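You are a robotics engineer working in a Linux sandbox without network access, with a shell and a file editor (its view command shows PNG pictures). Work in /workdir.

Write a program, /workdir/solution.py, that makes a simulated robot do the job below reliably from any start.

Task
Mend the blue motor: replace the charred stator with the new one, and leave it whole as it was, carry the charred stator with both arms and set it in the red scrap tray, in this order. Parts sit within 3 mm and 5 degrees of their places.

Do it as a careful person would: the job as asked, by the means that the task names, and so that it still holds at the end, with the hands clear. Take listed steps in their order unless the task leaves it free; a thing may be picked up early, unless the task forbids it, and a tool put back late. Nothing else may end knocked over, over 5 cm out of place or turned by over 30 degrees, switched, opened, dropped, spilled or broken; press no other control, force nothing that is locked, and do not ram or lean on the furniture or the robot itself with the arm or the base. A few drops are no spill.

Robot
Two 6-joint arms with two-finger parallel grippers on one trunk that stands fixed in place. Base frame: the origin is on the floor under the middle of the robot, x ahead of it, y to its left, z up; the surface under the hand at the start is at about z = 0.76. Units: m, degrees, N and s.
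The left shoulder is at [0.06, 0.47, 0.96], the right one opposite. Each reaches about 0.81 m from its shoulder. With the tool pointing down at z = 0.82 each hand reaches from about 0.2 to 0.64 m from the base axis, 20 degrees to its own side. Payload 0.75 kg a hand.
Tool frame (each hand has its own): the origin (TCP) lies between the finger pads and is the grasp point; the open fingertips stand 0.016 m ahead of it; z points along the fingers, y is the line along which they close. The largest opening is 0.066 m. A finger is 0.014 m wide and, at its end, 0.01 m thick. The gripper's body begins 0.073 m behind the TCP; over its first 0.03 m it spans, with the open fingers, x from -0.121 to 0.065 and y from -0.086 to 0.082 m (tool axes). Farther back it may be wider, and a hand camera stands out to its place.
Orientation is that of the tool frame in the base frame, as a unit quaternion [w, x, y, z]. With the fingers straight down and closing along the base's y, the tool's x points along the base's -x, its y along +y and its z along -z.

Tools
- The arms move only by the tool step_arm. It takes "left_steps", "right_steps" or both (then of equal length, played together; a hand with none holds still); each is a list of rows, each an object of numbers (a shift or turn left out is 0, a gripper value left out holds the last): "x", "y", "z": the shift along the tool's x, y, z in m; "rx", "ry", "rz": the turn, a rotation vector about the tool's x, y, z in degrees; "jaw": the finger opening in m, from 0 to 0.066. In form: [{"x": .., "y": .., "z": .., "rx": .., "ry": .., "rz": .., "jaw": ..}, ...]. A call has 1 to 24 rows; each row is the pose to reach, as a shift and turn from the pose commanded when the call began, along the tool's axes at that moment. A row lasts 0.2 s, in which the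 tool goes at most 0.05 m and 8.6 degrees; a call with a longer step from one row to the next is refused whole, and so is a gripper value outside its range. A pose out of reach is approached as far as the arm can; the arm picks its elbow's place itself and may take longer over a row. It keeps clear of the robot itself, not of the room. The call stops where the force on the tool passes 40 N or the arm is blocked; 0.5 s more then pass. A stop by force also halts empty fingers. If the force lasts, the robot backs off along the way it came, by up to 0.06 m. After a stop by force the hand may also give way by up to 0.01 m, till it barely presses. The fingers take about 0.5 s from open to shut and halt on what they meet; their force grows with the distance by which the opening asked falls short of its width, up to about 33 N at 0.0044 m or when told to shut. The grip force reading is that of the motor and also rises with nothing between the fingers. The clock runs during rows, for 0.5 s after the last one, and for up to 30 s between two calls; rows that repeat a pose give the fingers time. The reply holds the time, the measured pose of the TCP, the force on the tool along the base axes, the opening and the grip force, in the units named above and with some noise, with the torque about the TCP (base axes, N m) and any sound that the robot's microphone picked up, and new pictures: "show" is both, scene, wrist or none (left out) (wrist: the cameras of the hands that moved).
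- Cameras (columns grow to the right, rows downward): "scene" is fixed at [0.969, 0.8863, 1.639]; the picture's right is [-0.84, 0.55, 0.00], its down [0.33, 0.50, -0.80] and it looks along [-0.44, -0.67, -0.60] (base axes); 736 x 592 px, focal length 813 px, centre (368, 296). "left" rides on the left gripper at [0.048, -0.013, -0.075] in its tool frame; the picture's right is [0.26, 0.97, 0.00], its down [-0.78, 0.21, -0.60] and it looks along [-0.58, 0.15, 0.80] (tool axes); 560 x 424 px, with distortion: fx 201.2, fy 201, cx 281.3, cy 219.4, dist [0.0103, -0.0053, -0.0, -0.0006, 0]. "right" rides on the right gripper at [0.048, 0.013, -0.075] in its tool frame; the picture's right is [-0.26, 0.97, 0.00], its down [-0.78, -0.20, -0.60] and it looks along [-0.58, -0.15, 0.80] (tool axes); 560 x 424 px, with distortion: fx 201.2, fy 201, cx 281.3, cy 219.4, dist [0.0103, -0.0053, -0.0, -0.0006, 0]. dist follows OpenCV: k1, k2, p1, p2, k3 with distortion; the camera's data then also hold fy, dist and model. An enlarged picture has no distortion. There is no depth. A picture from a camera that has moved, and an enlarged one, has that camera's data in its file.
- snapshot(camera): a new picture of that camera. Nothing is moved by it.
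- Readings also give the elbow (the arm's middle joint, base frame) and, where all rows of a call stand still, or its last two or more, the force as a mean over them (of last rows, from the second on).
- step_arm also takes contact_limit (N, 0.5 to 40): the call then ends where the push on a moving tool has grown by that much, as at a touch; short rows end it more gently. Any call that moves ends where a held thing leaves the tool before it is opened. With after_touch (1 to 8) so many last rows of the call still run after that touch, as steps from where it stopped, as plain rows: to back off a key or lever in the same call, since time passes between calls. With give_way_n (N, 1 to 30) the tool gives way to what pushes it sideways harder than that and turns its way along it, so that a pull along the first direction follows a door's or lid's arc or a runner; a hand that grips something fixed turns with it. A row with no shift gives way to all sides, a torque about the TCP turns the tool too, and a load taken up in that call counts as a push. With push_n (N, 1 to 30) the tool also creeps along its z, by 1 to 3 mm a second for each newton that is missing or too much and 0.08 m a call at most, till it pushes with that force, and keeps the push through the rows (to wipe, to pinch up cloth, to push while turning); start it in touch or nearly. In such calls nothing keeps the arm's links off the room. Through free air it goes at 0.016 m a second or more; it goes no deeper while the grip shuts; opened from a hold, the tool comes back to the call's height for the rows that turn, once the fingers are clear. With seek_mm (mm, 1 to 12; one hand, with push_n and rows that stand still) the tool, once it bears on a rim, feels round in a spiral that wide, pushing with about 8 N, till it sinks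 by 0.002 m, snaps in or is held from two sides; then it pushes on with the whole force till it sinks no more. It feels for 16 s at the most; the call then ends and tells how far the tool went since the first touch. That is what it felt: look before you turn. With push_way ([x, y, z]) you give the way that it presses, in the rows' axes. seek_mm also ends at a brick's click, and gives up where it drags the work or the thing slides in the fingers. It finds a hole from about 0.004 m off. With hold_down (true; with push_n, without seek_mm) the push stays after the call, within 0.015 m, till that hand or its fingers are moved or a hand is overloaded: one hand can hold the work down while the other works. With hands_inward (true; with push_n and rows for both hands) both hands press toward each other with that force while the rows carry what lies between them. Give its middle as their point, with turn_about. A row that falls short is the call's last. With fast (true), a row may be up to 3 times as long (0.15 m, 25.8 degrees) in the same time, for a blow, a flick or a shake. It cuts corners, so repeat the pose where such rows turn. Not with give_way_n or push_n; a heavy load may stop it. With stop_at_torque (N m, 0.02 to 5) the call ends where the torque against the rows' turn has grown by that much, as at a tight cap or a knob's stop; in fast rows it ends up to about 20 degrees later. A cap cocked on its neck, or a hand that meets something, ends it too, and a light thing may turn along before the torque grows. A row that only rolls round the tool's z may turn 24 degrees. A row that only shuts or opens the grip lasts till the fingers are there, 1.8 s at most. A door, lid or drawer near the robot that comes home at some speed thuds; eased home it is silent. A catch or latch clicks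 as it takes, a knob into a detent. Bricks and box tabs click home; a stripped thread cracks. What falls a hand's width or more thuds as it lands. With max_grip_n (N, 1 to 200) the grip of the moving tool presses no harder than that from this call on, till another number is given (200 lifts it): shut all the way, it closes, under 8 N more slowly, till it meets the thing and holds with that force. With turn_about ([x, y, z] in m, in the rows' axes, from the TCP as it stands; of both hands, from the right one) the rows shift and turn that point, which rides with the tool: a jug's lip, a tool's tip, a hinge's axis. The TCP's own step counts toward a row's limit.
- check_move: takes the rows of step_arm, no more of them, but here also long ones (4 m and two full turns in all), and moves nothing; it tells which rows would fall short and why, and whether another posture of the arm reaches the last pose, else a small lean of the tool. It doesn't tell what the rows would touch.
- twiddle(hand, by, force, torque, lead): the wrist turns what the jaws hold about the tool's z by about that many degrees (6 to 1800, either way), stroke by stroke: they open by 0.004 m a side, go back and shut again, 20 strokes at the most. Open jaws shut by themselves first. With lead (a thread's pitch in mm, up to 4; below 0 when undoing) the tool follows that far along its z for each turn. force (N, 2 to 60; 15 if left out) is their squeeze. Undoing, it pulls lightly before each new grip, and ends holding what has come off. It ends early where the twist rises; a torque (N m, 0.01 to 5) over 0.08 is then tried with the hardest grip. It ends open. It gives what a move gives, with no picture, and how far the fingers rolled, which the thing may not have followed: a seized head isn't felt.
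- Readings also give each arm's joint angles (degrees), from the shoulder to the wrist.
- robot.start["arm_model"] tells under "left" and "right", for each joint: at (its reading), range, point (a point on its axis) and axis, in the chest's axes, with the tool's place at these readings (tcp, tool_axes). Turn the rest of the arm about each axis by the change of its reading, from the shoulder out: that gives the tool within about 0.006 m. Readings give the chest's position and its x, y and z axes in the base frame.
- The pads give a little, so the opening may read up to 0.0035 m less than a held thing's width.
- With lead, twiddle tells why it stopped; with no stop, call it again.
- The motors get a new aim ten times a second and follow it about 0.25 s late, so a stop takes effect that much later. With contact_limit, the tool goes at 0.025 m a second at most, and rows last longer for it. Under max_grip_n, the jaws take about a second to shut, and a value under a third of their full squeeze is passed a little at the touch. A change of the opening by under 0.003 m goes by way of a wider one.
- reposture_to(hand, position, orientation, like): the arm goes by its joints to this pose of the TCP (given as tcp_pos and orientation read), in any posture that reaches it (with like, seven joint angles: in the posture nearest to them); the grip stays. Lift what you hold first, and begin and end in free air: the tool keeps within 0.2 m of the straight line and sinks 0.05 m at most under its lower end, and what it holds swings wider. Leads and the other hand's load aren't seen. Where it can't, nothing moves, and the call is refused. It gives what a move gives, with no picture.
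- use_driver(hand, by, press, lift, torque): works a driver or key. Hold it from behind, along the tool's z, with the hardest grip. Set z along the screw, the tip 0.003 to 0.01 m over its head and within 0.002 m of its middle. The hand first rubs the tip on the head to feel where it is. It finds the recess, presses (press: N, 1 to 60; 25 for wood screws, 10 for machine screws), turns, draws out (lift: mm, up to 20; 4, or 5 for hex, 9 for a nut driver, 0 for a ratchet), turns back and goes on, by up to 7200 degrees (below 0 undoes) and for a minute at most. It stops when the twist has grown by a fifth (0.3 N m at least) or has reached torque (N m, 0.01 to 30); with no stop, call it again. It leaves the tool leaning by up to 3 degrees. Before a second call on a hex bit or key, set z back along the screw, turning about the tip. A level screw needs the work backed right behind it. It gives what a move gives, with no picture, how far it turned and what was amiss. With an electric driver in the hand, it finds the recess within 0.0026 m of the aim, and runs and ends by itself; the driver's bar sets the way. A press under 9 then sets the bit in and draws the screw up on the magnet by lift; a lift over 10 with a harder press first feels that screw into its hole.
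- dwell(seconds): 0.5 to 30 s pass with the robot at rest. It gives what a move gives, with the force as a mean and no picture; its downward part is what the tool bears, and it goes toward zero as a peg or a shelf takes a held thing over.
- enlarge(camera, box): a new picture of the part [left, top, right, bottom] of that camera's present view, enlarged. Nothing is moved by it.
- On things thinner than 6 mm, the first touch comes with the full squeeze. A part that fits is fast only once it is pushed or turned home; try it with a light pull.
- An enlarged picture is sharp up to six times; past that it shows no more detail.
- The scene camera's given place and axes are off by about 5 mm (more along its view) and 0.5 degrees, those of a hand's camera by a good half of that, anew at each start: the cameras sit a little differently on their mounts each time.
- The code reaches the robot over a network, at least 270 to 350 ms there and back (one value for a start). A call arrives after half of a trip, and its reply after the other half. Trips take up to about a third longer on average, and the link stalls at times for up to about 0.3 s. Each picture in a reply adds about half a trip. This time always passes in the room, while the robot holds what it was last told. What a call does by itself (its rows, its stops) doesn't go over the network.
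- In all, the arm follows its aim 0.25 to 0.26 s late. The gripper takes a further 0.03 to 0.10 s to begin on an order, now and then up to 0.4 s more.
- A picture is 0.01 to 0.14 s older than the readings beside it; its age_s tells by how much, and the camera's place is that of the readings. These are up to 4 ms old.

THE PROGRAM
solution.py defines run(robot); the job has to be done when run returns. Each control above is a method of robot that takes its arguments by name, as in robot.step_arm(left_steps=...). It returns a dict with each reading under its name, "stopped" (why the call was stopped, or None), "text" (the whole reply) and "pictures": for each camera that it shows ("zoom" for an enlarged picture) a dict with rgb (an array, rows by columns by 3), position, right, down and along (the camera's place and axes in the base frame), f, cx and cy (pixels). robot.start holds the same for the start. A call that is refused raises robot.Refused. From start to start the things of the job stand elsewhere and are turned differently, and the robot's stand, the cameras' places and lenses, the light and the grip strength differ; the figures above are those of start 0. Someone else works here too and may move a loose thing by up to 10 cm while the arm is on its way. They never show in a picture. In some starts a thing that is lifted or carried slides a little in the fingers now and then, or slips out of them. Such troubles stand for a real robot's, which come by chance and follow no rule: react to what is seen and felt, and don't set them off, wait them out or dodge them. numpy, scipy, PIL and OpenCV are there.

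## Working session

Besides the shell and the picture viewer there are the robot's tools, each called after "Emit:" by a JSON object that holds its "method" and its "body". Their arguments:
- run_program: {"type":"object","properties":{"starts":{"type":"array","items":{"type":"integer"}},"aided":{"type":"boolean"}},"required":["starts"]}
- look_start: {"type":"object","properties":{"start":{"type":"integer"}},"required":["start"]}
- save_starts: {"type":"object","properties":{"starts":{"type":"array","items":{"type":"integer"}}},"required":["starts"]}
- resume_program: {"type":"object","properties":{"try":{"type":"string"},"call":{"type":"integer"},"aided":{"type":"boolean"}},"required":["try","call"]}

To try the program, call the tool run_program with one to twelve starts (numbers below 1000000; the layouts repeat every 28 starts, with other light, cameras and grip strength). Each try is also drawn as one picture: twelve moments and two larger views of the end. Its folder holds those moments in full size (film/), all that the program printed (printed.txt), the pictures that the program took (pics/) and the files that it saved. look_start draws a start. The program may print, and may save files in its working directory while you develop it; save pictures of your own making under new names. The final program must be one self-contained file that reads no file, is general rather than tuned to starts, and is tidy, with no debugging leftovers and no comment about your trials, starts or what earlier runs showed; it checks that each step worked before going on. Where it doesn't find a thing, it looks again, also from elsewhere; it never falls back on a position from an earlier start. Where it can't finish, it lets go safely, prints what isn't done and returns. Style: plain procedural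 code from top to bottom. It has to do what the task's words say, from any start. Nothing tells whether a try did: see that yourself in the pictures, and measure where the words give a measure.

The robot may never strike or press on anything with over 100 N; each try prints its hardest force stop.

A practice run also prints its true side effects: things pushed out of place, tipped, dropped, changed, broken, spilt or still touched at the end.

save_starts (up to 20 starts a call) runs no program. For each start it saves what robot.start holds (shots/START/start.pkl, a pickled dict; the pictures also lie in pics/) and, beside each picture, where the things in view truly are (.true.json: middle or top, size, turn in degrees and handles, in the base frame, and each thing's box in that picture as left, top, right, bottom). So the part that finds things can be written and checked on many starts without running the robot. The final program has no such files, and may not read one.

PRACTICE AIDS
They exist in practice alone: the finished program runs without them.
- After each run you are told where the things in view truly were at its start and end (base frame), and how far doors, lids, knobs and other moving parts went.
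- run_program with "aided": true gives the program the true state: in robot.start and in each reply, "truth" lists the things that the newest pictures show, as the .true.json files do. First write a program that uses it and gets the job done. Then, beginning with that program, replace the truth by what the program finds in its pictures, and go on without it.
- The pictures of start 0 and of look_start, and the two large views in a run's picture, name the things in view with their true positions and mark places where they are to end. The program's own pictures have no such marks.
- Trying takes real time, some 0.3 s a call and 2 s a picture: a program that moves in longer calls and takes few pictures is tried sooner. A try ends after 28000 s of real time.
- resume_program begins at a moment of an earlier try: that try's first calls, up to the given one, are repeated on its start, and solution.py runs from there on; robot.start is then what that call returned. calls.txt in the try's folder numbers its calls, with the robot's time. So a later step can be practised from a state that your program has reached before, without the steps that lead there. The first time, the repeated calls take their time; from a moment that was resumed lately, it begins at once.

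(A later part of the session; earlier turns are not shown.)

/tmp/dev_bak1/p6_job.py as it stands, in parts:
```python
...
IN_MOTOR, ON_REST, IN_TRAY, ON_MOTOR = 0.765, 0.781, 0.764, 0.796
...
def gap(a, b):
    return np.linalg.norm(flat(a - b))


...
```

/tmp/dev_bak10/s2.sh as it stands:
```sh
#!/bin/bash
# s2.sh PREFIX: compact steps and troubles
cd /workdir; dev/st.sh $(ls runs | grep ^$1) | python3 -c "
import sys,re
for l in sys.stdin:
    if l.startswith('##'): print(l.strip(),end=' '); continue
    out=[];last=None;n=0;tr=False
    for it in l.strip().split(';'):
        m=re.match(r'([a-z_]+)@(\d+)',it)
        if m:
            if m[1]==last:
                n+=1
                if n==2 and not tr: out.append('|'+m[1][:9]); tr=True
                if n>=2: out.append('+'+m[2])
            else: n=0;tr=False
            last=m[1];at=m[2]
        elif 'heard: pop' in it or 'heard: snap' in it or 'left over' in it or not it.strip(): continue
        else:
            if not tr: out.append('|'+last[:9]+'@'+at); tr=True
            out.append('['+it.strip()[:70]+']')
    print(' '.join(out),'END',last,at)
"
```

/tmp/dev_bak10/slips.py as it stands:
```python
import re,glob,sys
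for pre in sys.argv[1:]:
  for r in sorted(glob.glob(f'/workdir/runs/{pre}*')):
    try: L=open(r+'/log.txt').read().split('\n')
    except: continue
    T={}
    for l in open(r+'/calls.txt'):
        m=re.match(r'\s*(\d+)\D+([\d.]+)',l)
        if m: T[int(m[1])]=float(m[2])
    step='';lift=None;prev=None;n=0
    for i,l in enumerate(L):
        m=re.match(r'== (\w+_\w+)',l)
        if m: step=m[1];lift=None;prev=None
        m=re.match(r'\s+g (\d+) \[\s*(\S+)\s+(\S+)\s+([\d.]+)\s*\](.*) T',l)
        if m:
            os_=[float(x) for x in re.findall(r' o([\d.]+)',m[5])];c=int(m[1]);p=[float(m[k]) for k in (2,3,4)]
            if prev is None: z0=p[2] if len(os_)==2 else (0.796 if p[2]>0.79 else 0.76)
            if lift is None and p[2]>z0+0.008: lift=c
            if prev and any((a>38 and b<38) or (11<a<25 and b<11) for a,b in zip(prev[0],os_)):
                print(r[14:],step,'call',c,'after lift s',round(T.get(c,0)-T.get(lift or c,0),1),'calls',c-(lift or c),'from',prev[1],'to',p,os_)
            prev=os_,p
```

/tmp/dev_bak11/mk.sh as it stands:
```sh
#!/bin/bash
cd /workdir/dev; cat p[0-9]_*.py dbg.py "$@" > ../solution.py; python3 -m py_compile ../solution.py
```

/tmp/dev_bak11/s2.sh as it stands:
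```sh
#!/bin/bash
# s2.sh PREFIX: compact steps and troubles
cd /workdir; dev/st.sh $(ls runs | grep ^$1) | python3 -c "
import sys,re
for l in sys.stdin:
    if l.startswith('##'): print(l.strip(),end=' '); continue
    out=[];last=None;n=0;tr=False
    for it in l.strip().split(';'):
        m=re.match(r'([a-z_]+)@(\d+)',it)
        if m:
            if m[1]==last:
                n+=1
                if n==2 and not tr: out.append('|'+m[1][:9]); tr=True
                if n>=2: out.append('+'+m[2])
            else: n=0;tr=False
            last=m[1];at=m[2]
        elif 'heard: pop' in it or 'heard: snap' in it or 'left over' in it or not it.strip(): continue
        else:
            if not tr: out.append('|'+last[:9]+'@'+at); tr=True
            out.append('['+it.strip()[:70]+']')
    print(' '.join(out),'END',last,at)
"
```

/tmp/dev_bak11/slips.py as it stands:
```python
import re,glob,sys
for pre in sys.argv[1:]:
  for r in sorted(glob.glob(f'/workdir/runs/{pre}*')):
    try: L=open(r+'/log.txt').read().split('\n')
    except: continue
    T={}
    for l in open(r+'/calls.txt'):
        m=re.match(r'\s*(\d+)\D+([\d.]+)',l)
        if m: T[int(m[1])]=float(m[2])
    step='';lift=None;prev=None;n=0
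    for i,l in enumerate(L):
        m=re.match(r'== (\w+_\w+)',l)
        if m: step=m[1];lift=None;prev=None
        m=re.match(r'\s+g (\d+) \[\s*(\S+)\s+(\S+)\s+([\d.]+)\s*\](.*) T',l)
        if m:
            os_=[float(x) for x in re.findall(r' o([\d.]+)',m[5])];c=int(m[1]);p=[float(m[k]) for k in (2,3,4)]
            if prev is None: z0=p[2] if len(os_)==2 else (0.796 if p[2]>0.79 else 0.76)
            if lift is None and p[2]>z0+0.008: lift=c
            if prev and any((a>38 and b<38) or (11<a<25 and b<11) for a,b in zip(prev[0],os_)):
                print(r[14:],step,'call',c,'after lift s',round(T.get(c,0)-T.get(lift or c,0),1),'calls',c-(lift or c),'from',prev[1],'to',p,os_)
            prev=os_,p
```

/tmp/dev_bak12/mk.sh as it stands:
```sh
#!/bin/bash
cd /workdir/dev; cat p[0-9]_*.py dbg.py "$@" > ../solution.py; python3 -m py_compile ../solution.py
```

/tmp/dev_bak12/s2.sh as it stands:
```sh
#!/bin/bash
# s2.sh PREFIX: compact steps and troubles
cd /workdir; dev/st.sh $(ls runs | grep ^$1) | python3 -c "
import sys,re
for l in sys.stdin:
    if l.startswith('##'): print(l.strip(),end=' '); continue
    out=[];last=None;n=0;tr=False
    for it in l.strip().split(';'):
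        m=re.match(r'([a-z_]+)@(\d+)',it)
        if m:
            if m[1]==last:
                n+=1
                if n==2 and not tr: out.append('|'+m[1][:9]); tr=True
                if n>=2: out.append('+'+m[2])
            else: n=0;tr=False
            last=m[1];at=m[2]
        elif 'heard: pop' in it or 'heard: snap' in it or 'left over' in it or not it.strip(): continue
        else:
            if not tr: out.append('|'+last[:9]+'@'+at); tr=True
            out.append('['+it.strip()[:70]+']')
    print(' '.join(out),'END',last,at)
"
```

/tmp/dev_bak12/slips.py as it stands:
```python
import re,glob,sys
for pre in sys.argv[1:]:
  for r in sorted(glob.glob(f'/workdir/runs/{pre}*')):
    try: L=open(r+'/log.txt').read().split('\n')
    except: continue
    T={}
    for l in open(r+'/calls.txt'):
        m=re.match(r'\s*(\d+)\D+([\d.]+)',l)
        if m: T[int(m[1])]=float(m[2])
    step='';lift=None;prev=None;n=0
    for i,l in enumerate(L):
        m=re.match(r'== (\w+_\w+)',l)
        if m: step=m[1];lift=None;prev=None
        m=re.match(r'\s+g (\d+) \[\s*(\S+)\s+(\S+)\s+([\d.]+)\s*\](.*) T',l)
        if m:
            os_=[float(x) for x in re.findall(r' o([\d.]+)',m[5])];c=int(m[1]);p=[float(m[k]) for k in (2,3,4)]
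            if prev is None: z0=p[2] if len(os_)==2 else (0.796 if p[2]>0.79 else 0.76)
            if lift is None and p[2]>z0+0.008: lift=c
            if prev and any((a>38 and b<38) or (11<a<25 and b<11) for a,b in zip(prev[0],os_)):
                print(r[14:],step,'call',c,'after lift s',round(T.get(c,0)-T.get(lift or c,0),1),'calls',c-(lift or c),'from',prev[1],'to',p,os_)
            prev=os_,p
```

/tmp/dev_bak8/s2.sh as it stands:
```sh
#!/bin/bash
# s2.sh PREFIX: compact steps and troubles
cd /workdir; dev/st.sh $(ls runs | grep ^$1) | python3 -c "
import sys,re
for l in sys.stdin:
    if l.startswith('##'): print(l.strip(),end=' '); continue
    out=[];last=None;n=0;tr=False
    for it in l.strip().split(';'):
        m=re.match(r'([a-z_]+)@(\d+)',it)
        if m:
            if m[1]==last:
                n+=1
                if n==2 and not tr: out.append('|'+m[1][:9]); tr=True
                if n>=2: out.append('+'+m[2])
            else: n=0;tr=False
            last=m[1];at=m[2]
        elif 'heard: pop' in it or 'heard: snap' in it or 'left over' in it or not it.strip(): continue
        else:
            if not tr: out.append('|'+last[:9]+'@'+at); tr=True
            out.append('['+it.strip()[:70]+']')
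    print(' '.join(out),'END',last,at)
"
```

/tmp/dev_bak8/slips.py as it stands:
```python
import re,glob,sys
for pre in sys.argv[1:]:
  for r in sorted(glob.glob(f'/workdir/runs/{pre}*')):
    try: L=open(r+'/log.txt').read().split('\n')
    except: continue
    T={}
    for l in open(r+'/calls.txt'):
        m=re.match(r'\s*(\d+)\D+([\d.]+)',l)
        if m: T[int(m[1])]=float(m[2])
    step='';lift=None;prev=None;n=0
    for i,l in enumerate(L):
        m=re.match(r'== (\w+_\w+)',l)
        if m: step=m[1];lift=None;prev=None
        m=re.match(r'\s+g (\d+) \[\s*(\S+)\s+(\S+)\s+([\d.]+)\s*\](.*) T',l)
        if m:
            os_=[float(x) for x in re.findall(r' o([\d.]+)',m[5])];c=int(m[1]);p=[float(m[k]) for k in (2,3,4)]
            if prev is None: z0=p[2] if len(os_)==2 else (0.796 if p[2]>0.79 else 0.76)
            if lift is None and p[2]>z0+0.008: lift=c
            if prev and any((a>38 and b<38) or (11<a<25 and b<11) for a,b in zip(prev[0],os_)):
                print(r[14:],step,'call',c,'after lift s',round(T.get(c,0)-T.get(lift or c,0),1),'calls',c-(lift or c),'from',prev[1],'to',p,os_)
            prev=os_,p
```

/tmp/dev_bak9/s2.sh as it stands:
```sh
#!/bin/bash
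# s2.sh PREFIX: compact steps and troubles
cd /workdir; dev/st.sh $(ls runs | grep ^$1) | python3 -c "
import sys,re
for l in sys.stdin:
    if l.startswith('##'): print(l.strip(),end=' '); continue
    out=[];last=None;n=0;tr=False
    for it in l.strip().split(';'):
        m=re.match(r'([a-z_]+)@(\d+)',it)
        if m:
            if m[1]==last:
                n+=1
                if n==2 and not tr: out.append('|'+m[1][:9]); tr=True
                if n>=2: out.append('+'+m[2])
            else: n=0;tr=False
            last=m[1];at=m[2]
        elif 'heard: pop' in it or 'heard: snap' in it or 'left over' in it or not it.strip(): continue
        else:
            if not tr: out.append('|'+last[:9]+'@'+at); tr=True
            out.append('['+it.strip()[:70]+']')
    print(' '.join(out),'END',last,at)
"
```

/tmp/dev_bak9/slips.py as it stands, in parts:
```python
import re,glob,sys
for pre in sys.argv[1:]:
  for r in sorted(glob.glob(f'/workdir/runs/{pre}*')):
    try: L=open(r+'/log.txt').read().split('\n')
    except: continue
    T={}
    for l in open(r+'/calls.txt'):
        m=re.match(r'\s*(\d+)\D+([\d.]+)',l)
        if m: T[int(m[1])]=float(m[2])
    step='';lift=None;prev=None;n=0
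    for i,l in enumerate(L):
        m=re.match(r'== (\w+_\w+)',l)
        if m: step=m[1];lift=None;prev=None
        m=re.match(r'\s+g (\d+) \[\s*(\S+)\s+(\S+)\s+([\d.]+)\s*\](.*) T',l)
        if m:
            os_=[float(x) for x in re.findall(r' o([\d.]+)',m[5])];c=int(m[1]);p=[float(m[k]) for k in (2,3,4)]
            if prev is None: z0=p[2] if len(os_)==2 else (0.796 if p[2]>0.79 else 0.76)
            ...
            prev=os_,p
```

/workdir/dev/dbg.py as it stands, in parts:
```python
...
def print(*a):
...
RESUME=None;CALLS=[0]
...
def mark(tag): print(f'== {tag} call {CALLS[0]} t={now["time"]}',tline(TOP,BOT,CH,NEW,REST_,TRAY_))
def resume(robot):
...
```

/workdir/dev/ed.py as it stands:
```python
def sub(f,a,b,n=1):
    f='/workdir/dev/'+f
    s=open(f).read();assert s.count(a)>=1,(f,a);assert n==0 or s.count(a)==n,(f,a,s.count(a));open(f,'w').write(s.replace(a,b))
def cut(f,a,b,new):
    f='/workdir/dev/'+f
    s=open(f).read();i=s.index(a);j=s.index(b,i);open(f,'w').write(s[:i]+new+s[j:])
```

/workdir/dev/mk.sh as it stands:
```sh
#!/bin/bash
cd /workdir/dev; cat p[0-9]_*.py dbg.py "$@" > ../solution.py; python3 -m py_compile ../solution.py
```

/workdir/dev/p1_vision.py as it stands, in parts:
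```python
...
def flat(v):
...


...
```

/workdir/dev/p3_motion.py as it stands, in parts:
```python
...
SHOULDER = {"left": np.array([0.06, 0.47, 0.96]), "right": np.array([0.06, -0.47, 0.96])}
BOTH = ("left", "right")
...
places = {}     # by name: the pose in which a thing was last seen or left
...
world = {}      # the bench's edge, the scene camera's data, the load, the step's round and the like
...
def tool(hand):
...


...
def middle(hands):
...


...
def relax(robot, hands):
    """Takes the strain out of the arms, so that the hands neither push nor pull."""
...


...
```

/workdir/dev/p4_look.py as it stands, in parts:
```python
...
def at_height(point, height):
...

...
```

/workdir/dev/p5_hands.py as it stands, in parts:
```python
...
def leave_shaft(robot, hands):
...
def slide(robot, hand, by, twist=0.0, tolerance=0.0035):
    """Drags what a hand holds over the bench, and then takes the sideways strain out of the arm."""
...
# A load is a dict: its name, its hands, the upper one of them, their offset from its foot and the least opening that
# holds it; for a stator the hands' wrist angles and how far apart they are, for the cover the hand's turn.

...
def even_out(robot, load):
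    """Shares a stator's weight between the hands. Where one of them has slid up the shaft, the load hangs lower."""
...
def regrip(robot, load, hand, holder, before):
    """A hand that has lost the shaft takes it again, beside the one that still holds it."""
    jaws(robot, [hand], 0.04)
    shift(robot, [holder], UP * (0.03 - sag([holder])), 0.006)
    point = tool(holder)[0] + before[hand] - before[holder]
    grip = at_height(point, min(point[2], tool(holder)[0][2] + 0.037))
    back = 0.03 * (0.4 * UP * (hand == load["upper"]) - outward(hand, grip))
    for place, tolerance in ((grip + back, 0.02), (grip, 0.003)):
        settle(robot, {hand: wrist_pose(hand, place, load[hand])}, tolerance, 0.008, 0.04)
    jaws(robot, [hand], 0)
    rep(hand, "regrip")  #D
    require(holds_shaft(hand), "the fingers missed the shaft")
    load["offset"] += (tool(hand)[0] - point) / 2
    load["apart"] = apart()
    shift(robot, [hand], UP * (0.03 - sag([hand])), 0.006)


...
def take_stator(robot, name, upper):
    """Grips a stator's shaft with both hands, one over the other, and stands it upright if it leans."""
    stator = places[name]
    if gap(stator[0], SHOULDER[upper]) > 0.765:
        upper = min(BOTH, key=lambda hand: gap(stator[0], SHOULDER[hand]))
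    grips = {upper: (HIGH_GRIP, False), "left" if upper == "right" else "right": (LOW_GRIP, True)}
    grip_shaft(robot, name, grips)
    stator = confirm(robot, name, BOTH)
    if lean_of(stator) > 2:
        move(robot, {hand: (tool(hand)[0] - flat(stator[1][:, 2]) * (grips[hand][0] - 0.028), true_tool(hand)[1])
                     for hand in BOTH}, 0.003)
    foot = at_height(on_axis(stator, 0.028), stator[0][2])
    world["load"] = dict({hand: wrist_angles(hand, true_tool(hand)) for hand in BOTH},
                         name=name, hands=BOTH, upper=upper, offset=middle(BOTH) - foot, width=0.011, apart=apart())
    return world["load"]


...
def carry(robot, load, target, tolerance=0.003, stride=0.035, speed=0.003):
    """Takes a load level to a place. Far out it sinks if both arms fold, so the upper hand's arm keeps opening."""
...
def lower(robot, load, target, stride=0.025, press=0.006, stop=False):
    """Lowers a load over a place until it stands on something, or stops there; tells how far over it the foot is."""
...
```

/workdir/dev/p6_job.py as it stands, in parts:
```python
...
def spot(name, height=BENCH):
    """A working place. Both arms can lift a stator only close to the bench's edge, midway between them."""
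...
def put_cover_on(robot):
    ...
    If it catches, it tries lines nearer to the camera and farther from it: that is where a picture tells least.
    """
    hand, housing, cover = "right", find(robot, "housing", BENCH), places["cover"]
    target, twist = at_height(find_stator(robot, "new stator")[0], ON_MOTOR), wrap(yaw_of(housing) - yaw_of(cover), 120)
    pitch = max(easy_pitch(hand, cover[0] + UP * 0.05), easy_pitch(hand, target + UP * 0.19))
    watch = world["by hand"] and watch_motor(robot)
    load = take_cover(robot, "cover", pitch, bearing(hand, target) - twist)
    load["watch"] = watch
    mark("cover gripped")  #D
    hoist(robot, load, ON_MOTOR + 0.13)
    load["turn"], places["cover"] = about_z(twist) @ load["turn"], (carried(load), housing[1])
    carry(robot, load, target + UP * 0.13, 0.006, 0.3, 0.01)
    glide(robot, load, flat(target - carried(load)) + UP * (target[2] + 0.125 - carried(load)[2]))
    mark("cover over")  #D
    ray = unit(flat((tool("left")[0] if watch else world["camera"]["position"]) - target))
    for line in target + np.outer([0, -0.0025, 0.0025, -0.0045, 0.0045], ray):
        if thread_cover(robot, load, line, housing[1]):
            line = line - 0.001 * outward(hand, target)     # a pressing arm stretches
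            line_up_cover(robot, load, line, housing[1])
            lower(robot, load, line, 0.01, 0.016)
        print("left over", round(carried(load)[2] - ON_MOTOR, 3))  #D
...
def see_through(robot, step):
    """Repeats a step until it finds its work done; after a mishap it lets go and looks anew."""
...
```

View /workdir/runs/074_start633/film.png

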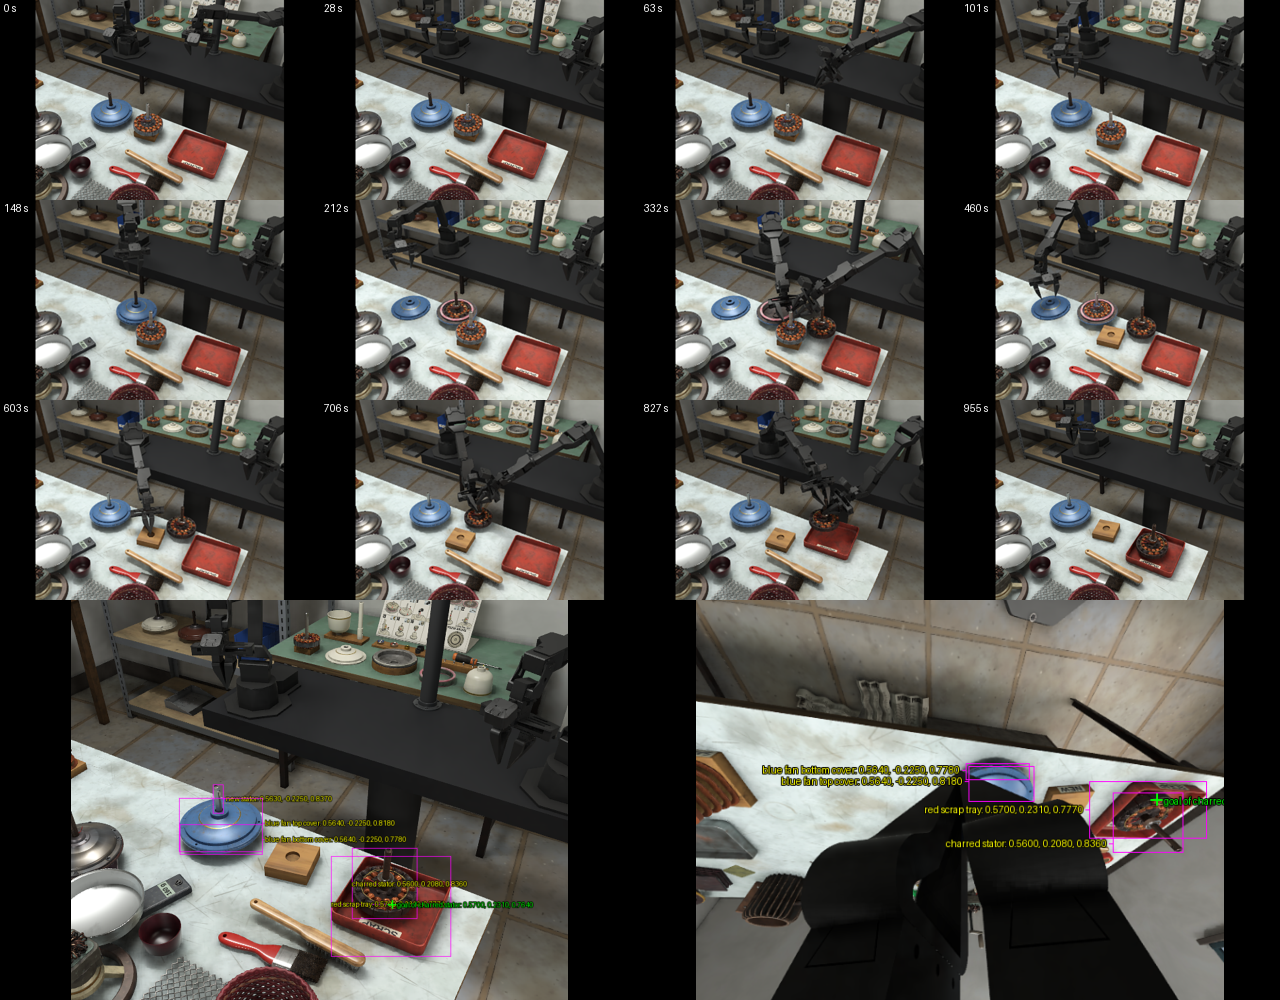

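```bash
cd /workdir; cat runs/0[5-7]*/log.txt runs/06[56]*/printed.txt runs/074*/printed.txt runs/055*/printed.txt | grep "^Trouble" | cut -c1-70 | sort | uniq -c | sort -rn; cat dev/res.py; cat dev/e30.py dev/e31.py; grep -n "== close_motor" runs/075_start633/log.txt | cut -c1-120; sed -n 275,297p runs/075_start633/log.txt | sed -E 's/ +/ /g; s/\[ /[/g; s/([\[ -])0\./\1./g' | cut -c1-170
```

```text
     28 Trouble: the cover slipped out of the fingers
     18 Trouble: the cover doesn't come off
     16 Trouble: the right hand doesn't see the cover
     14 Trouble: it found no way there; nothing moved
      8 Trouble: the new stator has moved
      8 Trouble: the charred stator has been moved
      6 Trouble: the arms don't reach that far with the new stator
      5 Trouble: the new stator has been moved
      3 Trouble: the cover doesn't come up
      3 Trouble: a hand met something (stopped in row 2 (left hand): the force
      2 Trouble: the arms don't reach that far with the cover
      1 Trouble: the new stator doesn't get to its place
      1 Trouble: the new stator doesn't come up
      1 Trouble: the fingers slid off the cover's hub
      1 Trouble: the fingers missed the shaft
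      1 Trouble: test
      1 Trouble: a hand met something (stopped in row 3 (left hand): the force
      1 Trouble: a hand doesn't get to its place
import sys,pickle,base64
run,n=sys.argv[1],int(sys.argv[2]);f=open(f'/workdir/runs/{run}/states.pkl','rb');S={}
while True:
    try: k,b=pickle.load(f);S[k]=b
    except EOFError: break
open('/workdir/solution.py','a').write(f'\nRESUME=({n},{base64.b64encode(S[n])!r})\n')
def setup(robot):
    robot=begin(robot);start=robot.start;resumed='left' not in (start.get('pictures') or {})
    if resumed:
        pics={}
        for c in ('scene','left','right'): r=note(robot.snapshot(camera=c));pics.update(r['pictures'])
        start=dict(robot.dwell(seconds=0.5),pictures=pics)
    scene=start['pictures']['scene']
    world.update(camera={key: scene[key] for key in ("position","right","down","along","f","cx","cy")},corner=np.array(scene["rgb"].shape[1::-1]),offset=np.zeros(3),load=None,loose=False,round=0)
    world["by hand"]=False;note(start)
    for hand in BOTH:
        slant[hand],aim[hand],fingers[hand]=np.eye(3),tool(hand),[(np.zeros(3),0.75)]
        finger_offset(hand,prepare(start["pictures"][hand]))
    stand_by(robot)
    return robot,resumed
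def true_motor():
    return upright(at_height(tfoot(TOP),ON_MOTOR),TRUTH[TOP]['yaw'])
def pull_once(robot,mode):
    h='right';p0,R0=tool(h);out=outward(h,p0);trace=[]
    def rec(): trace.append(f"{force(h)[2]:.0f}/{sag([h])*1000:.0f}/{(tool(h)[0][2]-p0[2])*1000:.1f}")
    def over(): return world['loose'] or now['stopped'] or tool(h)[0][2]-p0[2]>0.0045 or sag([h])>0.062
    if mode=='fast':
        shift(robot,[h],UP*0.012);rec();shift(robot,[h],UP*(0.058-sag([h])),0.025);rec()
    elif mode=='fastout':
        shift(robot,[h],UP*0.012+out*0.003);rec();shift(robot,[h],(UP+0.4*out)*(0.058-sag([h])),0.025);rec()
    elif mode=='mid':
        shift(robot,[h],UP*0.012+out*0.003);rec();shift(robot,[h],(UP+0.4*out)*(0.058-sag([h])),0.008);rec()
    elif mode=='jerk':
        shift(robot,[h],UP*0.012);rec();command(robot,{h:(aim[h][0]+UP*(0.062-sag([h])),aim[h][1])},0.1,fast=True);rec()
    else:
        k=0;base=aim[h][1]
        if mode!='slow': shift(robot,[h],UP*0.012,0.012);rec()
        while not over():
            k+=1;s=(-1)**k;turn=base;by=UP*0.005
            if mode=='twist': turn=about_z(7*s)@base
            if mode=='rock': turn=spin(out*np.radians(6*s))@base
            if mode=='out': by=by+out*0.0022
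            command(robot,{h:(aim[h][0]+by,turn)},0.004);rec()
        if mode in('twist','rock') and not now['stopped']: command(robot,{h:(aim[h][0],base)},0.004)
    return p0,R0,trace
def variant(robot,pitch,mode,grips):
    h='right';places['motor']=true_motor();m=places['motor']
    command(robot,{h:aim[h]},1,max_grip_n=grips[0])
    grip_hub(robot,'motor',max(pitch,easy_pitch(h,m[0]+UP*0.05,0)),bearing(h,m[0]))
    pose=aim[h];base=tool(h)[0];m0=tfoot(BOT)
    for g in grips:
        if g!=grips[0]:
            d=flat(tfoot(BOT)-m0)
            command(robot,{h:(pose[0]+d+UP*0.024,pose[1])},0.012,0.056,max_grip_n=g)
            command(robot,{h:(pose[0]+d,pose[1])},0.008);jaws(robot,[h],0)
        gf=now['right_gripper_force'];o=opening(h);a=wrist_angles(h,true_tool(h)).round();z=tool(h)[0][2]-base[2]
        relax(robot,[h])
        if gap(tfoot(BOT),world['home'])>0.02: slide(robot,h,flat(world['home']-tfoot(BOT)),0,0.008)
        b0=tfoot(BOT);p0,R0,trace=pull_once(robot,mode)
        print(f"RES p{pitch} {mode} g{g} gf{gf} o{o*1000:.1f} a{a} z{z*1000:.1f}",'POP' if world['loose'] else 'slip',*trace[-4:],'out%.0f'%((tfoot(BOT)-b0)@outward(h,p0)*1000),'T%.0f t%s'%((tfoot(TOP)[2]-ON_MOTOR)*1000,TRUTH[TOP]['tilt']),f"t={now['time']}")
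        if world['loose']:
            load=dict(name='cover',hands=[h],upper=h,offset=p0-at_height(p0,ON_MOTOR),width=-1,turn=true_tool(h)[1]);places['cover']=m
            seat=at_height(p0+tfoot(BOT)-b0,ON_MOTOR)
            command(robot,{h:aim[h]},1,max_grip_n=200)
            lower(robot,load,seat,0.012,0.016);del places['cover']
            if world['loose']: print('NO SNAP',tline(TOP,BOT))
            break
        if gf<g-2: break
    leave_cover(robot)
def run(robot):
    robot,resumed=setup(robot);scene_view(robot)
    V=[(22,'slow'),(6,'slow'),(22,'fast'),(6,'fast'),(6,'fastout'),(22,'fastout'),(6,'mid'),(6,'jerk'),(6,'rock'),(6,'out')];world['home']=tfoot(BOT)
    if resumed: plan=[(p,m,[200]) for p,m in V[:4]+V[5:6]]
    else:
        order=np.random.default_rng(int(abs(now['left_tcp_pos'][1])*1e4)).permutation(len(V))
        plan=[V[i]+([13,15,17,19,21.5],) for i in order]
    for p,m,g in plan:
        if now['time']>480 and not resumed: break
        try: variant(robot,p,m,g)
        except (RuntimeError,robot.Refused) as e:
            print('ERR',p,m,e);let_go(robot);slant.update(right=np.eye(3))
        if world['loose'] and tfoot(TOP)[2]>0.7975: break
def setup(robot):
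    robot=begin(robot);start=robot.start;resumed='left' not in (start.get('pictures') or {})
    if resumed:
        pics={}
        for c in ('scene','left','right'): r=note(robot.snapshot(camera=c));pics.update(r['pictures'])
        start=dict(robot.dwell(seconds=0.5),pictures=pics)
    scene=start['pictures']['scene']
    world.update(camera={key: scene[key] for key in ("position","right","down","along","f","cx","cy")},corner=np.array(scene["rgb"].shape[1::-1]),offset=np.zeros(3),load=None,loose=False,round=0)
    world["by hand"]=False;note(start)
    for hand in BOTH:
        slant[hand],aim[hand],fingers[hand]=np.eye(3),tool(hand),[(np.zeros(3),0.75)]
        finger_offset(hand,prepare(start["pictures"][hand]))
    stand_by(robot)
    return robot,resumed
def run(robot):
    robot,resumed=setup(robot)
    world["by hand"]=blocks_view("right")
    for step,_ in JOB[:4]:
        if not see_through(robot,step): print('FAILED');return
    mark('end')
214:== close_motor call 224 t=397.8 top  [ 0.554 -0.362  0.76 ] y-87 t0 | bott [ 0.488 -0.12   0.76 ] y-83 t0 | char [0.
228:== close_motor call 239 t=425.8 top  [ 0.577 -0.443  0.76 ] y-86 t0 | bott [ 0.488 -0.12   0.76 ] y-83 t0 | char [0.
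296:== close_motor call 295 t=524.8 top  [ 0.488 -0.12   0.797] y-83 t0 | bott [ 0.488 -0.12   0.76 ] y-83 t0 | char [0.
351:== close_motor call 346 t=613.3 top  [ 0.553 -0.363  0.76 ] y-80 t0 | bott [ 0.489 -0.118  0.76 ] y-79 t0 | char [0.
374:== close_motor call 368 t=653.7 top  [ 0.54 -0.36  0.76] y-80 t0 | bott [ 0.489 -0.118  0.76 ] y-79 t0 | char [0.477
438:== close_motor call 423 t=751.2 top  [ 0.488 -0.119  0.796] y-79 t0 | bott [ 0.488 -0.119  0.76 ] y-79 t0 | char [0.
 g 279 [.4829 -.1301 .8798] r F[-1 -1 -1] lag[1 2 9] o42.2 T top [.487 -.122 .879] y-82 t0 | bott [.488 -.12 .76 ] y-83 t0
 g 280 [.4828 -.1304 .8749] r F[1 1 1] lag[1 2 7] o42.2 T top [.487 -.122 .874] y-82 t0 | bott [.488 -.12 .76 ] y-83 t0
 g 281 [.4823 -.1298 .8707] r F[2 1 2] lag[1 2 6] o42.2 T top [.487 -.121 .87 ] y-82 t0 | bott [.488 -.12 .76 ] y-83 t0
 g 282 [.4824 -.1297 .863 ] r F[1 2 0] lag[1 2 7] o42.2 T top [.487 -.121 .862] y-82 t0 | bott [.488 -.12 .76 ] y-83 t0
 g 283 [.4822 -.1297 .8474] r F[1 2 1] lag[1 2 7] o42.2 T top [.487 -.121 .847] y-82 t3 | bott [.488 -.12 .76 ] y-83 t0
 g 284 [.4827 -.1295 .8313] r F[2 1 0] lag[1 2 7] o42.2 T top [.488 -.12 .83 ] y-82 t2 | bott [.488 -.12 .76 ] y-83 t0
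 g 285 [.4822 -.1293 .8209] r F[0 1 1] lag[1 1 7] o42.2 T top [.487 -.12 .82 ] y-82 t3 | bott [.488 -.12 .76 ] y-83 t0
 g 286 [.4819 -.1294 .8155] r F[3 2 0] lag[2 1 7] o42.2 T top [.487 -.12 .815] y-82 t3 | bott [.488 -.12 .76 ] y-83 t0
 V 67 c287 scene cover 1.22 [.4828 -.1281 .816 ] lean [-1.3 -2.3]
 FOUND cover [.4823 -.1285 .8155] y-83.0 t2.7 T top [.487 -.12 .814] y-82 t3
 hub [.4814 -.13 .8155]
 g 288 [.4799 -.1322 .8118] r F[-8 -6 -4] lag[3 3 10] o42.2 T top [.484 -.124 .811] y-83 t1 | bott [.488 -.12 .76 ] y-83 t0
 V 68 c289 scene cover 1.18 [.4813 -.1304 .8119] lean [-2.1 -2.5]
 FOUND cover [.4812 -.1305 .8118] y-83.5 t3.3 T top [.485 -.123 .81 ] y-83 t3
 hub [.4798 -.1322 .8118]
 g 290 [.4818 -.1295 .8113] r F[-10 -6 -3] lag[3 2 11] o42.2 T top [.486 -.122 .809] y-82 t1 | bott [.488 -.12 .76 ] y-83 t0
 V 69 c291 scene cover 1.25 [.4846 -.1283 .7995] lean [-.1 .1]
 FOUND cover [.4846 -.1283 .7995] y-82.5 t0.2 T top [.488 -.12 .797] y-82 t0
 hub [.4845 -.1282 .7995]
 g 292 [.486 -.1302 .8002] r F[11 7 4] lag[-1 2 10] o14.8 T top [.489 -.121 .797] y-82 t0 | bott [.488 -.12 .76 ] y-83 t0
Trouble: the cover slipped out of the fingers
== close_motor call 295 t=524.8 top [.488 -.12 .797] y-83 t0 | bott [.488 -.12 .76 ] y-83 t0 | char [.477 .114 .7595] y-72 t0 | new [.488 -.12 .7645] y-81 t0 | rest [.588
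 V 70 c298 scene cover .93 .93 .92 [.4629 -.1431 .7761] lean [-. -.]
```

```bash
cd /workdir; cat > /tmp/e.py <<'P'
from ed import *
sub('p5_hands.py', "tool(holder)[0][2] + 0.037))", 'tool(holder)[0][2] + load["spacing"] - 0.002))')
sub('p5_hands.py', """                         name=name, hands=BOTH, upper=upper, offset=middle(BOTH) - foot, width=0.011, apart=apart())""",
"""                         name=name, hands=BOTH, upper=upper, offset=middle(BOTH) - foot, width=0.011,
                         apart=apart(), spacing=abs(apart()))""")
sub('p5_hands.py', """for a stator the hands' wrist angles and how far apart they are, for the cover the hand's turn.""",
"""for a stator the hands' wrist angles, how far apart they are and their spacing as they gripped it, for the
# cover the hand's turn.""")
sub('p6_job.py', """    mark("cover gripped")  #D
""", """    mark("cover gripped")  #D
    if gap(cover[0], SHOULDER[hand]) > 0.57:       # too far out to be lifted
        relax(robot, [hand])
        slide(robot, hand, flat(spot("cover") - cover[0]), 0, 0.01)
""")
P
cd dev; PYTHONPATH=. python3 /tmp/e.py; cat > e32.py <<'P'
def run(robot):
    robot=resume(robot)
    if RESUME[0]==213:
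        load=world['load'];load['spacing']=0.052
        before={h:tool(h)[0] for h in BOTH};print(before,load['apart'])
        regrip(robot,load,'left','right',before);even_out(robot,load);print('apart',apart())
        seat=at_height(places['housing'][0],IN_MOTOR)
        carry(robot,load,at_height(seat,0.824));lower(robot,load,seat,0.012,-0.011);leave_shaft(robot,BOTH)
    else: see_through(robot,close_motor)
    mark('end')
P
./mk.sh e32.py; python3 res.py 075_start630 213
```

```text
(no output)
```

Emit:
{"method": "resume_program", "body": {"try": "075_start630", "call": 213, "aided": true}}

```text
start 630: the program ran to its end; ended at 382 s after 15 calls; force stops 0; side effects: none; picture: runs/076_start630/film.png
truly, at the start (base frame, m): blue fan bottom cover middle [0.566, -0.216, 0.778], turned -90.0 degrees; new stator middle [0.536, 0.012, 0.853], turned -92.0 degrees; blue fan top cover middle [0.566, -0.216, 0.818], turned -90.0 degrees; charred stator middle [0.566, -0.216, 0.837], turned -90.0 degrees; scrap top [0.564, 0.222, 0.764], turned -90.0 degrees; stator rest middle [0.536, 0.012, 0.775], turned -92.0 degrees; red scrap tray middle [0.564, 0.222, 0.777], turned -90.0 degrees; wire brush middle [0.735, 0.12, 0.78], turned 87.0 degrees
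truly, at the end (base frame, m): blue fan bottom cover middle [0.478, -0.131, 0.778], turned -84.0 degrees; new stator middle [0.476, -0.139, 0.841], turned -107.0 degrees; blue fan rotor ring middle [0.478, -0.131, 0.793], turned -84.0 degrees; blue fan top cover middle [0.554, -0.365, 0.782], turned -83.0 degrees; charred stator middle [0.472, 0.105, 0.832], turned -74.0 degrees; scrap top [0.561, 0.292, 0.764], turned -91.0 degrees; stator rest middle [0.583, 0.006, 0.775], turned -95.0 degrees; tare key middle [0.754, -0.192, 0.781], slid to -0.0 (shut 0.0, open 0.002); wire brush middle [0.735, 0.12, 0.78], turned 87.0 degrees; red scrap tray middle [0.561, 0.292, 0.777], turned -91.0 degrees; paint brush middle [0.8, 0.08, 0.768], turned 98.0 degrees
truly, parts that move: tare key slides from 0 (shut) to 2 (open) mm: -0 at the start, -0 to -0 on the way, -0 at the end; turn counter turns from 0 (shut) to 360 (open) degrees: 0 at the start, 0 to 0 on the way, 0 at the end
```

```bash
cd /workdir; sed -E 's/ +/ /g; s/\[ /[/g; s/([\[ -])0\./\1./g' runs/076_start630/log.txt | cut -c1-220; awk '$1>210' runs/076_start630/calls.txt | tr '\n' ';'
```

```text
 STOP 355.8 stopped in row 11 (left hand): the held thing left the tool; the commanded pose is now the measured one
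{'left': array([.5078, -.1051, .987 ]), 'right': array([.5117, -.1239, .8847])} .07169999999999999
regrip l t=366.7 p=[.5048 -.1094 .9333] a=[-57 -3 -3] F=[6 -7 2] o=0.0143 lag=[-6 -4 -1] w=14
apart .04720000000000002
 g 222 [.5075 -.1167 .8349] l F[1 -2 -3] lag[-5 -7 16] o14.3 r F[2 0 -9] lag[-2 -2 15] o14.3 T new [.506 -.108 .8155] y-107 t1 | bott [.478 -.133 .76 ] y-84 t0
 g 223 [.4834 -.1327 .8317] l F[4 -4 -5] lag[-9 -8 15] o14.3 r F[5 5 -11] lag[-5 -4 14] o14.2 T new [.481 -.123 .8125] y-108 t1 | bott [.478 -.133 .76 ] y-84 t0
 g 224 [.479 -.1344 .8287] l F[5 -5 -5] lag[-8 -8 14] o14.3 r F[5 5 -12] lag[-4 -5 13] o14.2 T new [.477 -.125 .8095] y-108 t1 | bott [.478 -.133 .76 ] y-84 t0
 g 225 [.4793 -.1363 .8276] l F[1 -3 -2] lag[-8 -6 3] o14.3 r F[-2 -1 -3] lag[-4 -3 3] o14.2 T new [.477 -.126 .8085] y-109 t1 | bott [.478 -.133 .76 ] y-84 t0
== end call 228 t=381.7 top [.554 -.365 .76 ] y-83 t0 | bott [.478 -.131 .76 ] y-84 t0 | char [.472 .105 .7595] y-74 t0 | new [.476 -.139 .7685] y-107 t7 | rest [.583 .006 .76 ] y-95 t0 | red [.561 .292 .7595] y-91 t0
211 351.4 s step_arm;212 352.8 s step_arm;213 355.8 s step_arm;214 357.1 s step_arm;215 359.1 s step_arm;216 361.3 s step_arm;217 363.0 s step_arm;218 364.2 s step_arm;219 365.5 s step_arm;220 366.7 s step_arm;221 368.7 s step_arm;222 370.1 s step_arm;223 373.4 s step_arm;224 374.6 s step_arm;225 376.5 s step_arm;226 377.7 s step_arm;227 379.4 s step_arm;228 381.7 s step_arm;
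```

```bash
cd /workdir; dev/mk.sh e32.py; python3 dev/res.py 075_start630 282; tail -c 300 solution.py | head -c 100
```

```text
oYW5kbGWUfZQoaowCAACMGWNvbWJpbmF0aW9uIHBsaWVycyBoYW5kbGWUao4CAABdlChHP+1wo9cKPXFHv9987ZFocrBHP+iLQ5W
```

Emit:
{"method": "resume_program", "body": {"try": "075_start630", "call": 282, "aided": true}}

```text
start 630: the program ran to its end; ended at 781 s after 163 calls; force stops 0; side effects: none; picture: runs/077_start630/film.png
truly, at the start (base frame, m): blue fan bottom cover middle [0.566, -0.216, 0.778], turned -90.0 degrees; new stator middle [0.536, 0.012, 0.853], turned -92.0 degrees; blue fan top cover middle [0.566, -0.216, 0.818], turned -90.0 degrees; charred stator middle [0.566, -0.216, 0.837], turned -90.0 degrees; scrap top [0.564, 0.222, 0.764], turned -90.0 degrees; stator rest middle [0.536, 0.012, 0.775], turned -92.0 degrees; red scrap tray middle [0.564, 0.222, 0.777], turned -90.0 degrees; wire brush middle [0.735, 0.12, 0.78], turned 87.0 degrees
truly, at the end (base frame, m): blue fan bottom cover middle [0.486, -0.13, 0.778], turned -81.0 degrees; new stator middle [0.485, -0.13, 0.837], turned -81.0 degrees; blue fan top cover middle [0.486, -0.13, 0.818], turned -80.0 degrees; charred stator middle [0.472, 0.105, 0.832], turned -74.0 degrees; scrap top [0.561, 0.292, 0.764], turned -91.0 degrees; red scrap tray middle [0.561, 0.292, 0.777], turned -91.0 degrees
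truly, parts that move: tare key slides from 0 (shut) to 2 (open) mm: -0 at the start, -0 to -0 on the way, -0 at the end
```

```bash
cd /workdir; dev/s2.sh 077; grep -v "fingers \| V \|FOUND\|^ *hub \[" runs/077_start630/log.txt | sed -E 's/ +/ /g; s/\[ /[/g; s/([\[ -])0\./\1./g; s/\| bott.*//' | cut -c1-130 | head -75
```

```text
## 077_start630 |close_mot@282 [STOP 542.2 stopped in row 3 (right hand): the held thing left the tool] [the commanded pose is now the measured one] [Trouble: the cover slipped out of the fingers] END end 445
== close_motor call 282 t=465.5 top [.648 -.335 .76 ] y-84 t0 
down r t=497.0 p=[.649 -.3385 .81 ] a=[-15 -2 -8] F=[0 1 2] o=0.0557 lag=[3 -1 5] w=56
down r t=498.2 p=[.6505 -.3382 .8093] a=[-15 -2 -8] F=[-2 0 7] o=0.0561 lag=[1 -1 -1] w=56
down r t=499.5 p=[.6519 -.3378 .8089] a=[-16 -2 -8] F=[3 0 15] o=0.0559 lag=[-2 -1 -6] w=55
hub r t=501.2 p=[.6526 -.3375 .8095] a=[-16 -2 -8] F=[4 1 15] o=0.0432 lag=[-2 -1 -7] w=54 33.1
== cover gripped call 303 t=501.2 top [.649 -.334 .76 ] y-84 t0 
slide r t=512.1 p=[.5553 -.3668 .8098] a=[-16 -3 -10] F=[10 2 4] o=0.0423 lag=[-1 -3 5] w=38 [.5544 -.3702 .8098]
 g 308 [.5419 -.3673 .782 ] r F[2 0 -8] lag[11 2 26] o42.2 T top [.541 -.366 .77 ] y-78 t2 
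 g 309 [.5498 -.365 .8046] r F[6 2 -6] lag[10 0 25] o41.9 T top [.551 -.363 .792] y-77 t4 
 g 310 [.5524 -.3657 .8243] r F[2 0 -9] lag[9 0 28] o41.9 T top [.554 -.365 .812] y-77 t4 
 g 311 [.5536 -.3655 .8441] r F[3 0 -8] lag[8 0 28] o41.9 T top [.556 -.365 .832] y-77 t4 
 g 312 [.5538 -.3669 .8642] r F[2 0 -8] lag[6 1 28] o41.9 T top [.556 -.366 .852] y-78 t4 
 g 313 [.5531 -.3661 .8845] r F[2 1 -8] lag[6 1 28] o41.9 T top [.555 -.366 .872] y-78 t4 
 g 314 [.5547 -.3658 .9056] r F[0 0 -8] lag[4 1 27] o41.9 T top [.556 -.366 .894] y-78 t4 
 g 315 [.5534 -.3663 .9261] r F[3 1 -8] lag[3 1 27] o41.9 T top [.555 -.367 .914] y-78 t4 
 g 317 [.4884 -.1305 .9406] r F[-8 -6 -6] lag[3 2 13] o41.9 T top [.493 -.13 .929] y-76 t7 
 g 318 [.4881 -.128 .9228] r F[-6 -4 -3] lag[3 1 11] o41.9 T top [.492 -.127 .911] y-76 t6 
== cover over call 318 t=539.0 top [.492 -.127 .911] y-76 t6 
 STOP 542.2 stopped in row 3 (right hand): the held thing left the tool; the commanded pose is now the measured one
 g 320 [.4944 -.1316 .9145] r F[5 4 3] lag[0 0 0] o0.0 T top [.459 -.072 .831] y-59 t55 
Trouble: the cover slipped out of the fingers
== close_motor call 323 t=546.9 top [.459 -.072 .831] y-59 t55 
rescue 35
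hub r t=599.9 p=[.4475 -.0633 .8637] a=[-21 43 -21] F=[2 6 2] o=0.043 lag=[2 0 10] w=68 33.3
 g 347 [.4418 -.0515 .8429] r F[-1 -6 -4] lag[2 5 19] o42.4 T top [.454 -.06 .857] y-51 t53 
 g 348 [.4405 -.0525 .857 ] r F[3 3 -8] lag[3 6 34] o42.4 T top [.453 -.061 .871] y-50 t54 
 g 349 [.4422 -.0501 .8731] r F[5 10 -6] lag[2 4 32] o42.4 T top [.455 -.059 .887] y-53 t53 
 g 350 [.4421 -.05 .8874] r F[2 2 -8] lag[2 3 34] o42.4 T top [.455 -.059 .902] y-52 t53 
 g 351 [.4411 -.0502 .9016] r F[2 4 -8] lag[3 2 34] o42.4 T top [.454 -.059 .916] y-52 t53 
 g 352 [.4415 -.0488 .915 ] r F[2 4 -8] lag[3 0 35] o42.4 T top [.454 -.059 .929] y-52 t53 
 g 353 [.444 -.0494 .941 ] r F[8 9 -4] lag[1 0 29] o42.4 T top [.447 -.042 .938] y-55 t5 
 g 355 [.5384 -.3322 .9433] r F[7 3 -6] lag[2 -1 22] o42.4 T top [.544 -.327 .941] y-85 t6 
 g 356 [.5488 -.3695 .9455] r F[-5 -2 -5] lag[5 -1 16] o42.4 T top [.555 -.365 .944] y-89 t7 
 g 357 [.5526 -.3704 .8087] r F[1 1 0] lag[5 0 7] o42.4 T top [.558 -.362 .806] y-88 t7 
 g 358 [.5491 -.3707 .781 ] r F[-7 0 -1] lag[8 1 10] o42.4 T top [.554 -.362 .778] y-88 t5 
 g 359 [.5547 -.3696 .7678] r F[-4 -1 4] lag[4 1 5] o42.4 T top [.559 -.36 .765] y-89 t3 
 g 360 [.5559 -.3697 .7664] r F[-4 -1 8] lag[1 2 1] o42.4 T top [.56 -.36 .764] y-89 t2 
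 g 361 [.5563 -.3711 .7635] r F[-4 -2 10] lag[-2 3 -2] o42.8 T top [.56 -.361 .76 ] y-89 t0 
 g 362 [.5572 -.3708 .7635] r F[-4 -4 15] lag[-6 4 -8] o42.8 T top [.56 -.361 .76 ] y-88 t0 
== put_in_new call 364 t=640.5 top [.56 -.36 .76] y-89 t0 
== turn_new call 368 t=645.2 top [.559 -.36 .76 ] y-89 t0 
holes -4.5 13.231854
 T new [.486 -.13 .7645] y-100 t0 
twist 20.14439251453689 2.462636113166809
holes -4.5 20.799343
 T new [.486 -.13 .7645] y-81 t0 
twist .811372943272147 2.562347888946533
== close_motor call 386 t=672.4 top [.559 -.36 .76 ] y-89 t0 
down r t=699.1 p=[.5599 -.364 .8086] a=[-11 -1 -5] F=[-5 -1 5] o=0.0556 lag=[3 2 3] w=46
down r t=700.3 p=[.5616 -.3633 .8087] a=[-11 -1 -5] F=[-6 -2 12] o=0.0556 lag=[2 2 -3] w=46
down r t=701.5 p=[.5642 -.3624 .8084] a=[-12 -1 -4] F=[-6 -2 18] o=0.0556 lag=[-2 2 -9] w=45
hub r t=702.8 p=[.5655 -.3613 .809 ] a=[-12 -1 -4] F=[-10 -1 17] o=0.0432 lag=[-3 0 -9] w=45 33.1
== cover gripped call 405 t=702.8 top [.564 -.358 .76 ] y-89 t0 
 g 406 [.5529 -.3611 .7732] r F[1 0 -8] lag[11 2 28] o43.1 T top [.55 -.361 .773] y-88 t1 
 g 407 [.5644 -.3606 .7942] r F[6 1 -8] lag[9 3 27] o43.1 T top [.564 -.359 .794] y-88 t3 
 g 408 [.5651 -.3589 .8136] r F[3 0 -9] lag[9 2 29] o43.1 T top [.564 -.358 .813] y-88 t3 
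 g 409 [.567 -.3581 .8332] r F[2 0 -9] lag[9 1 28] o43.1 T top [.566 -.358 .832] y-88 t4 
 g 410 [.5671 -.3589 .8525] r F[2 1 -8] lag[8 1 29] o43.1 T top [.567 -.358 .852] y-88 t4 
 g 411 [.5693 -.3596 .8726] r F[2 0 -8] lag[6 1 28] o43.1 T top [.569 -.36 .872] y-89 t3 
 g 412 [.5682 -.3597 .8914] r F[2 1 -8] lag[5 2 29] o43.1 T top [.567 -.36 .891] y-89 t3 
 g 413 [.5691 -.3592 .9104] r F[3 0 -8] lag[3 2 29] o43.1 T top [.568 -.359 .91 ] y-89 t3 
 g 414 [.5679 -.3598 .9282] r F[3 0 -9] lag[2 2 29] o43.1 T top [.567 -.36 .928] y-89 t3 
 g 415 [.4892 -.1328 .9423] r F[-9 -6 -6] lag[3 2 13] o42.5 T top [.491 -.132 .94 ] y-77 t6 
 g 416 [.4897 -.1318 .9254] r F[1 1 0] lag[2 0 8] o42.5 T top [.49 -.131 .923] y-77 t5 
== cover over call 416 t=732.5 top [.49 -.131 .923] y-77 t5 
 g 418 [.4898 -.1361 .9199] r F[-9 -8 -6] lag[2 3 13] o42.5 T top [.484 -.133 .918] y-83 t0 
 g 420 [.4887 -.1343 .9201] r F[-9 -7 -4] lag[2 4 12] o42.5 T top [.484 -.131 .918] y-82 t0 
 g 422 [.4906 -.1314 .9051] r F[0 0 1] lag[1 2 7] o42.5 T top [.486 -.128 .903] y-81 t1 
 g 423 [.4895 -.1323 .882 ] r F[-4 -3 -3] lag[1 2 11] o42.5 T top [.484 -.129 .88 ] y-81 t0 
 g 424 [.4892 -.1324 .8791] r F[1 0 0] lag[2 1 7] o42.5 T top [.485 -.129 .877] y-81 t0 
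 g 425 [.4889 -.133 .8722] r F[1 0 -1] lag[2 1 8] o42.5 T top [.484 -.129 .871] y-81 t0 
 g 426 [.4891 -.1334 .8669] r F[2 0 0] lag[2 2 8] o42.5 T top [.484 -.13 .865] y-81 t1 
 g 427 [.4895 -.1338 .8607] r F[-1 -1 -1] lag[2 2 8] o42.5 T top [.485 -.13 .859] y-81 t0 
 g 428 [.49 -.1331 .845 ] r F[0 0 0] lag[2 2 8] o42.5 T top [.485 -.129 .843] y-81 t0 
 g 429 [.4896 -.1339 .83 ] r F[2 1 0] lag[2 2 7] o42.5 T top [.484 -.129 .828] y-81 t1 
```

```bash
cd /workdir; sed -n '/hub r t=501/,/g 309/p;/cover over call 318/,/Trouble/p' runs/077_start630/log.txt | sed -E 's/ +/ /g; s/\[ /[/g; s/([\[ -])0\./\1./g; s/\| bott.*//' | cut -c1-150; awk '$1>300 && $1<310' runs/077_start630/calls.txt | tr '\n' ';'; python3 dev/slips.py 2>&1 | tail -30
```

```text
hub r t=501.2 p=[.6526 -.3375 .8095] a=[-16 -2 -8] F=[4 1 15] o=0.0432 lag=[-2 -1 -7] w=54 33.1
 V 70 c303 scene cover .71 .71 .70 [.6523 -.3377 .7643] lean [.1 .1]
 FOUND gripped cover [.6499 -.3365 .76 ] y-84.0 t0.1 T top [.649 -.334 .76 ] y-84 t0
== cover gripped call 303 t=501.2 top [.649 -.334 .76 ] y-84 t0 
slide r t=512.1 p=[.5553 -.3668 .8098] a=[-16 -3 -10] F=[10 2 4] o=0.0423 lag=[-1 -3 5] w=38 [.5544 -.3702 .8098]
 g 308 [.5419 -.3673 .782 ] r F[2 0 -8] lag[11 2 26] o42.2 T top [.541 -.366 .77 ] y-78 t2 
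 g 309 [.5498 -.365 .8046] r F[6 2 -6] lag[10 0 25] o41.9 T top [.551 -.363 .792] y-77 t4 
== cover over call 318 t=539.0 top [.492 -.127 .911] y-76 t6 
 V 71 c319 scene cover 1.06 [.4988 -.132 .9134] lean [-5.1 1.3]
 FOUND cover [.4988 -.132 .9134] y-74.6 t5.3 T top [.492 -.127 .911] y-76 t6
 hub [.4954 -.1311 .9134]
 STOP 542.2 stopped in row 3 (right hand): the held thing left the tool; the commanded pose is now the measured one
 g 320 [.4944 -.1316 .9145] r F[5 4 3] lag[0 0 0] o0.0 T top [.459 -.072 .831] y-59 t55 
Trouble: the cover slipped out of the fingers
301 499.5 s step_arm;302 501.2 s step_arm;303 501.5 s enlarge;304 505.2 s step_arm;305 510.9 s step_arm;306 512.1 s step_arm;307 513.2 s step_arm;308 516.2 s step_arm;309 518.2 s step_arm;
```

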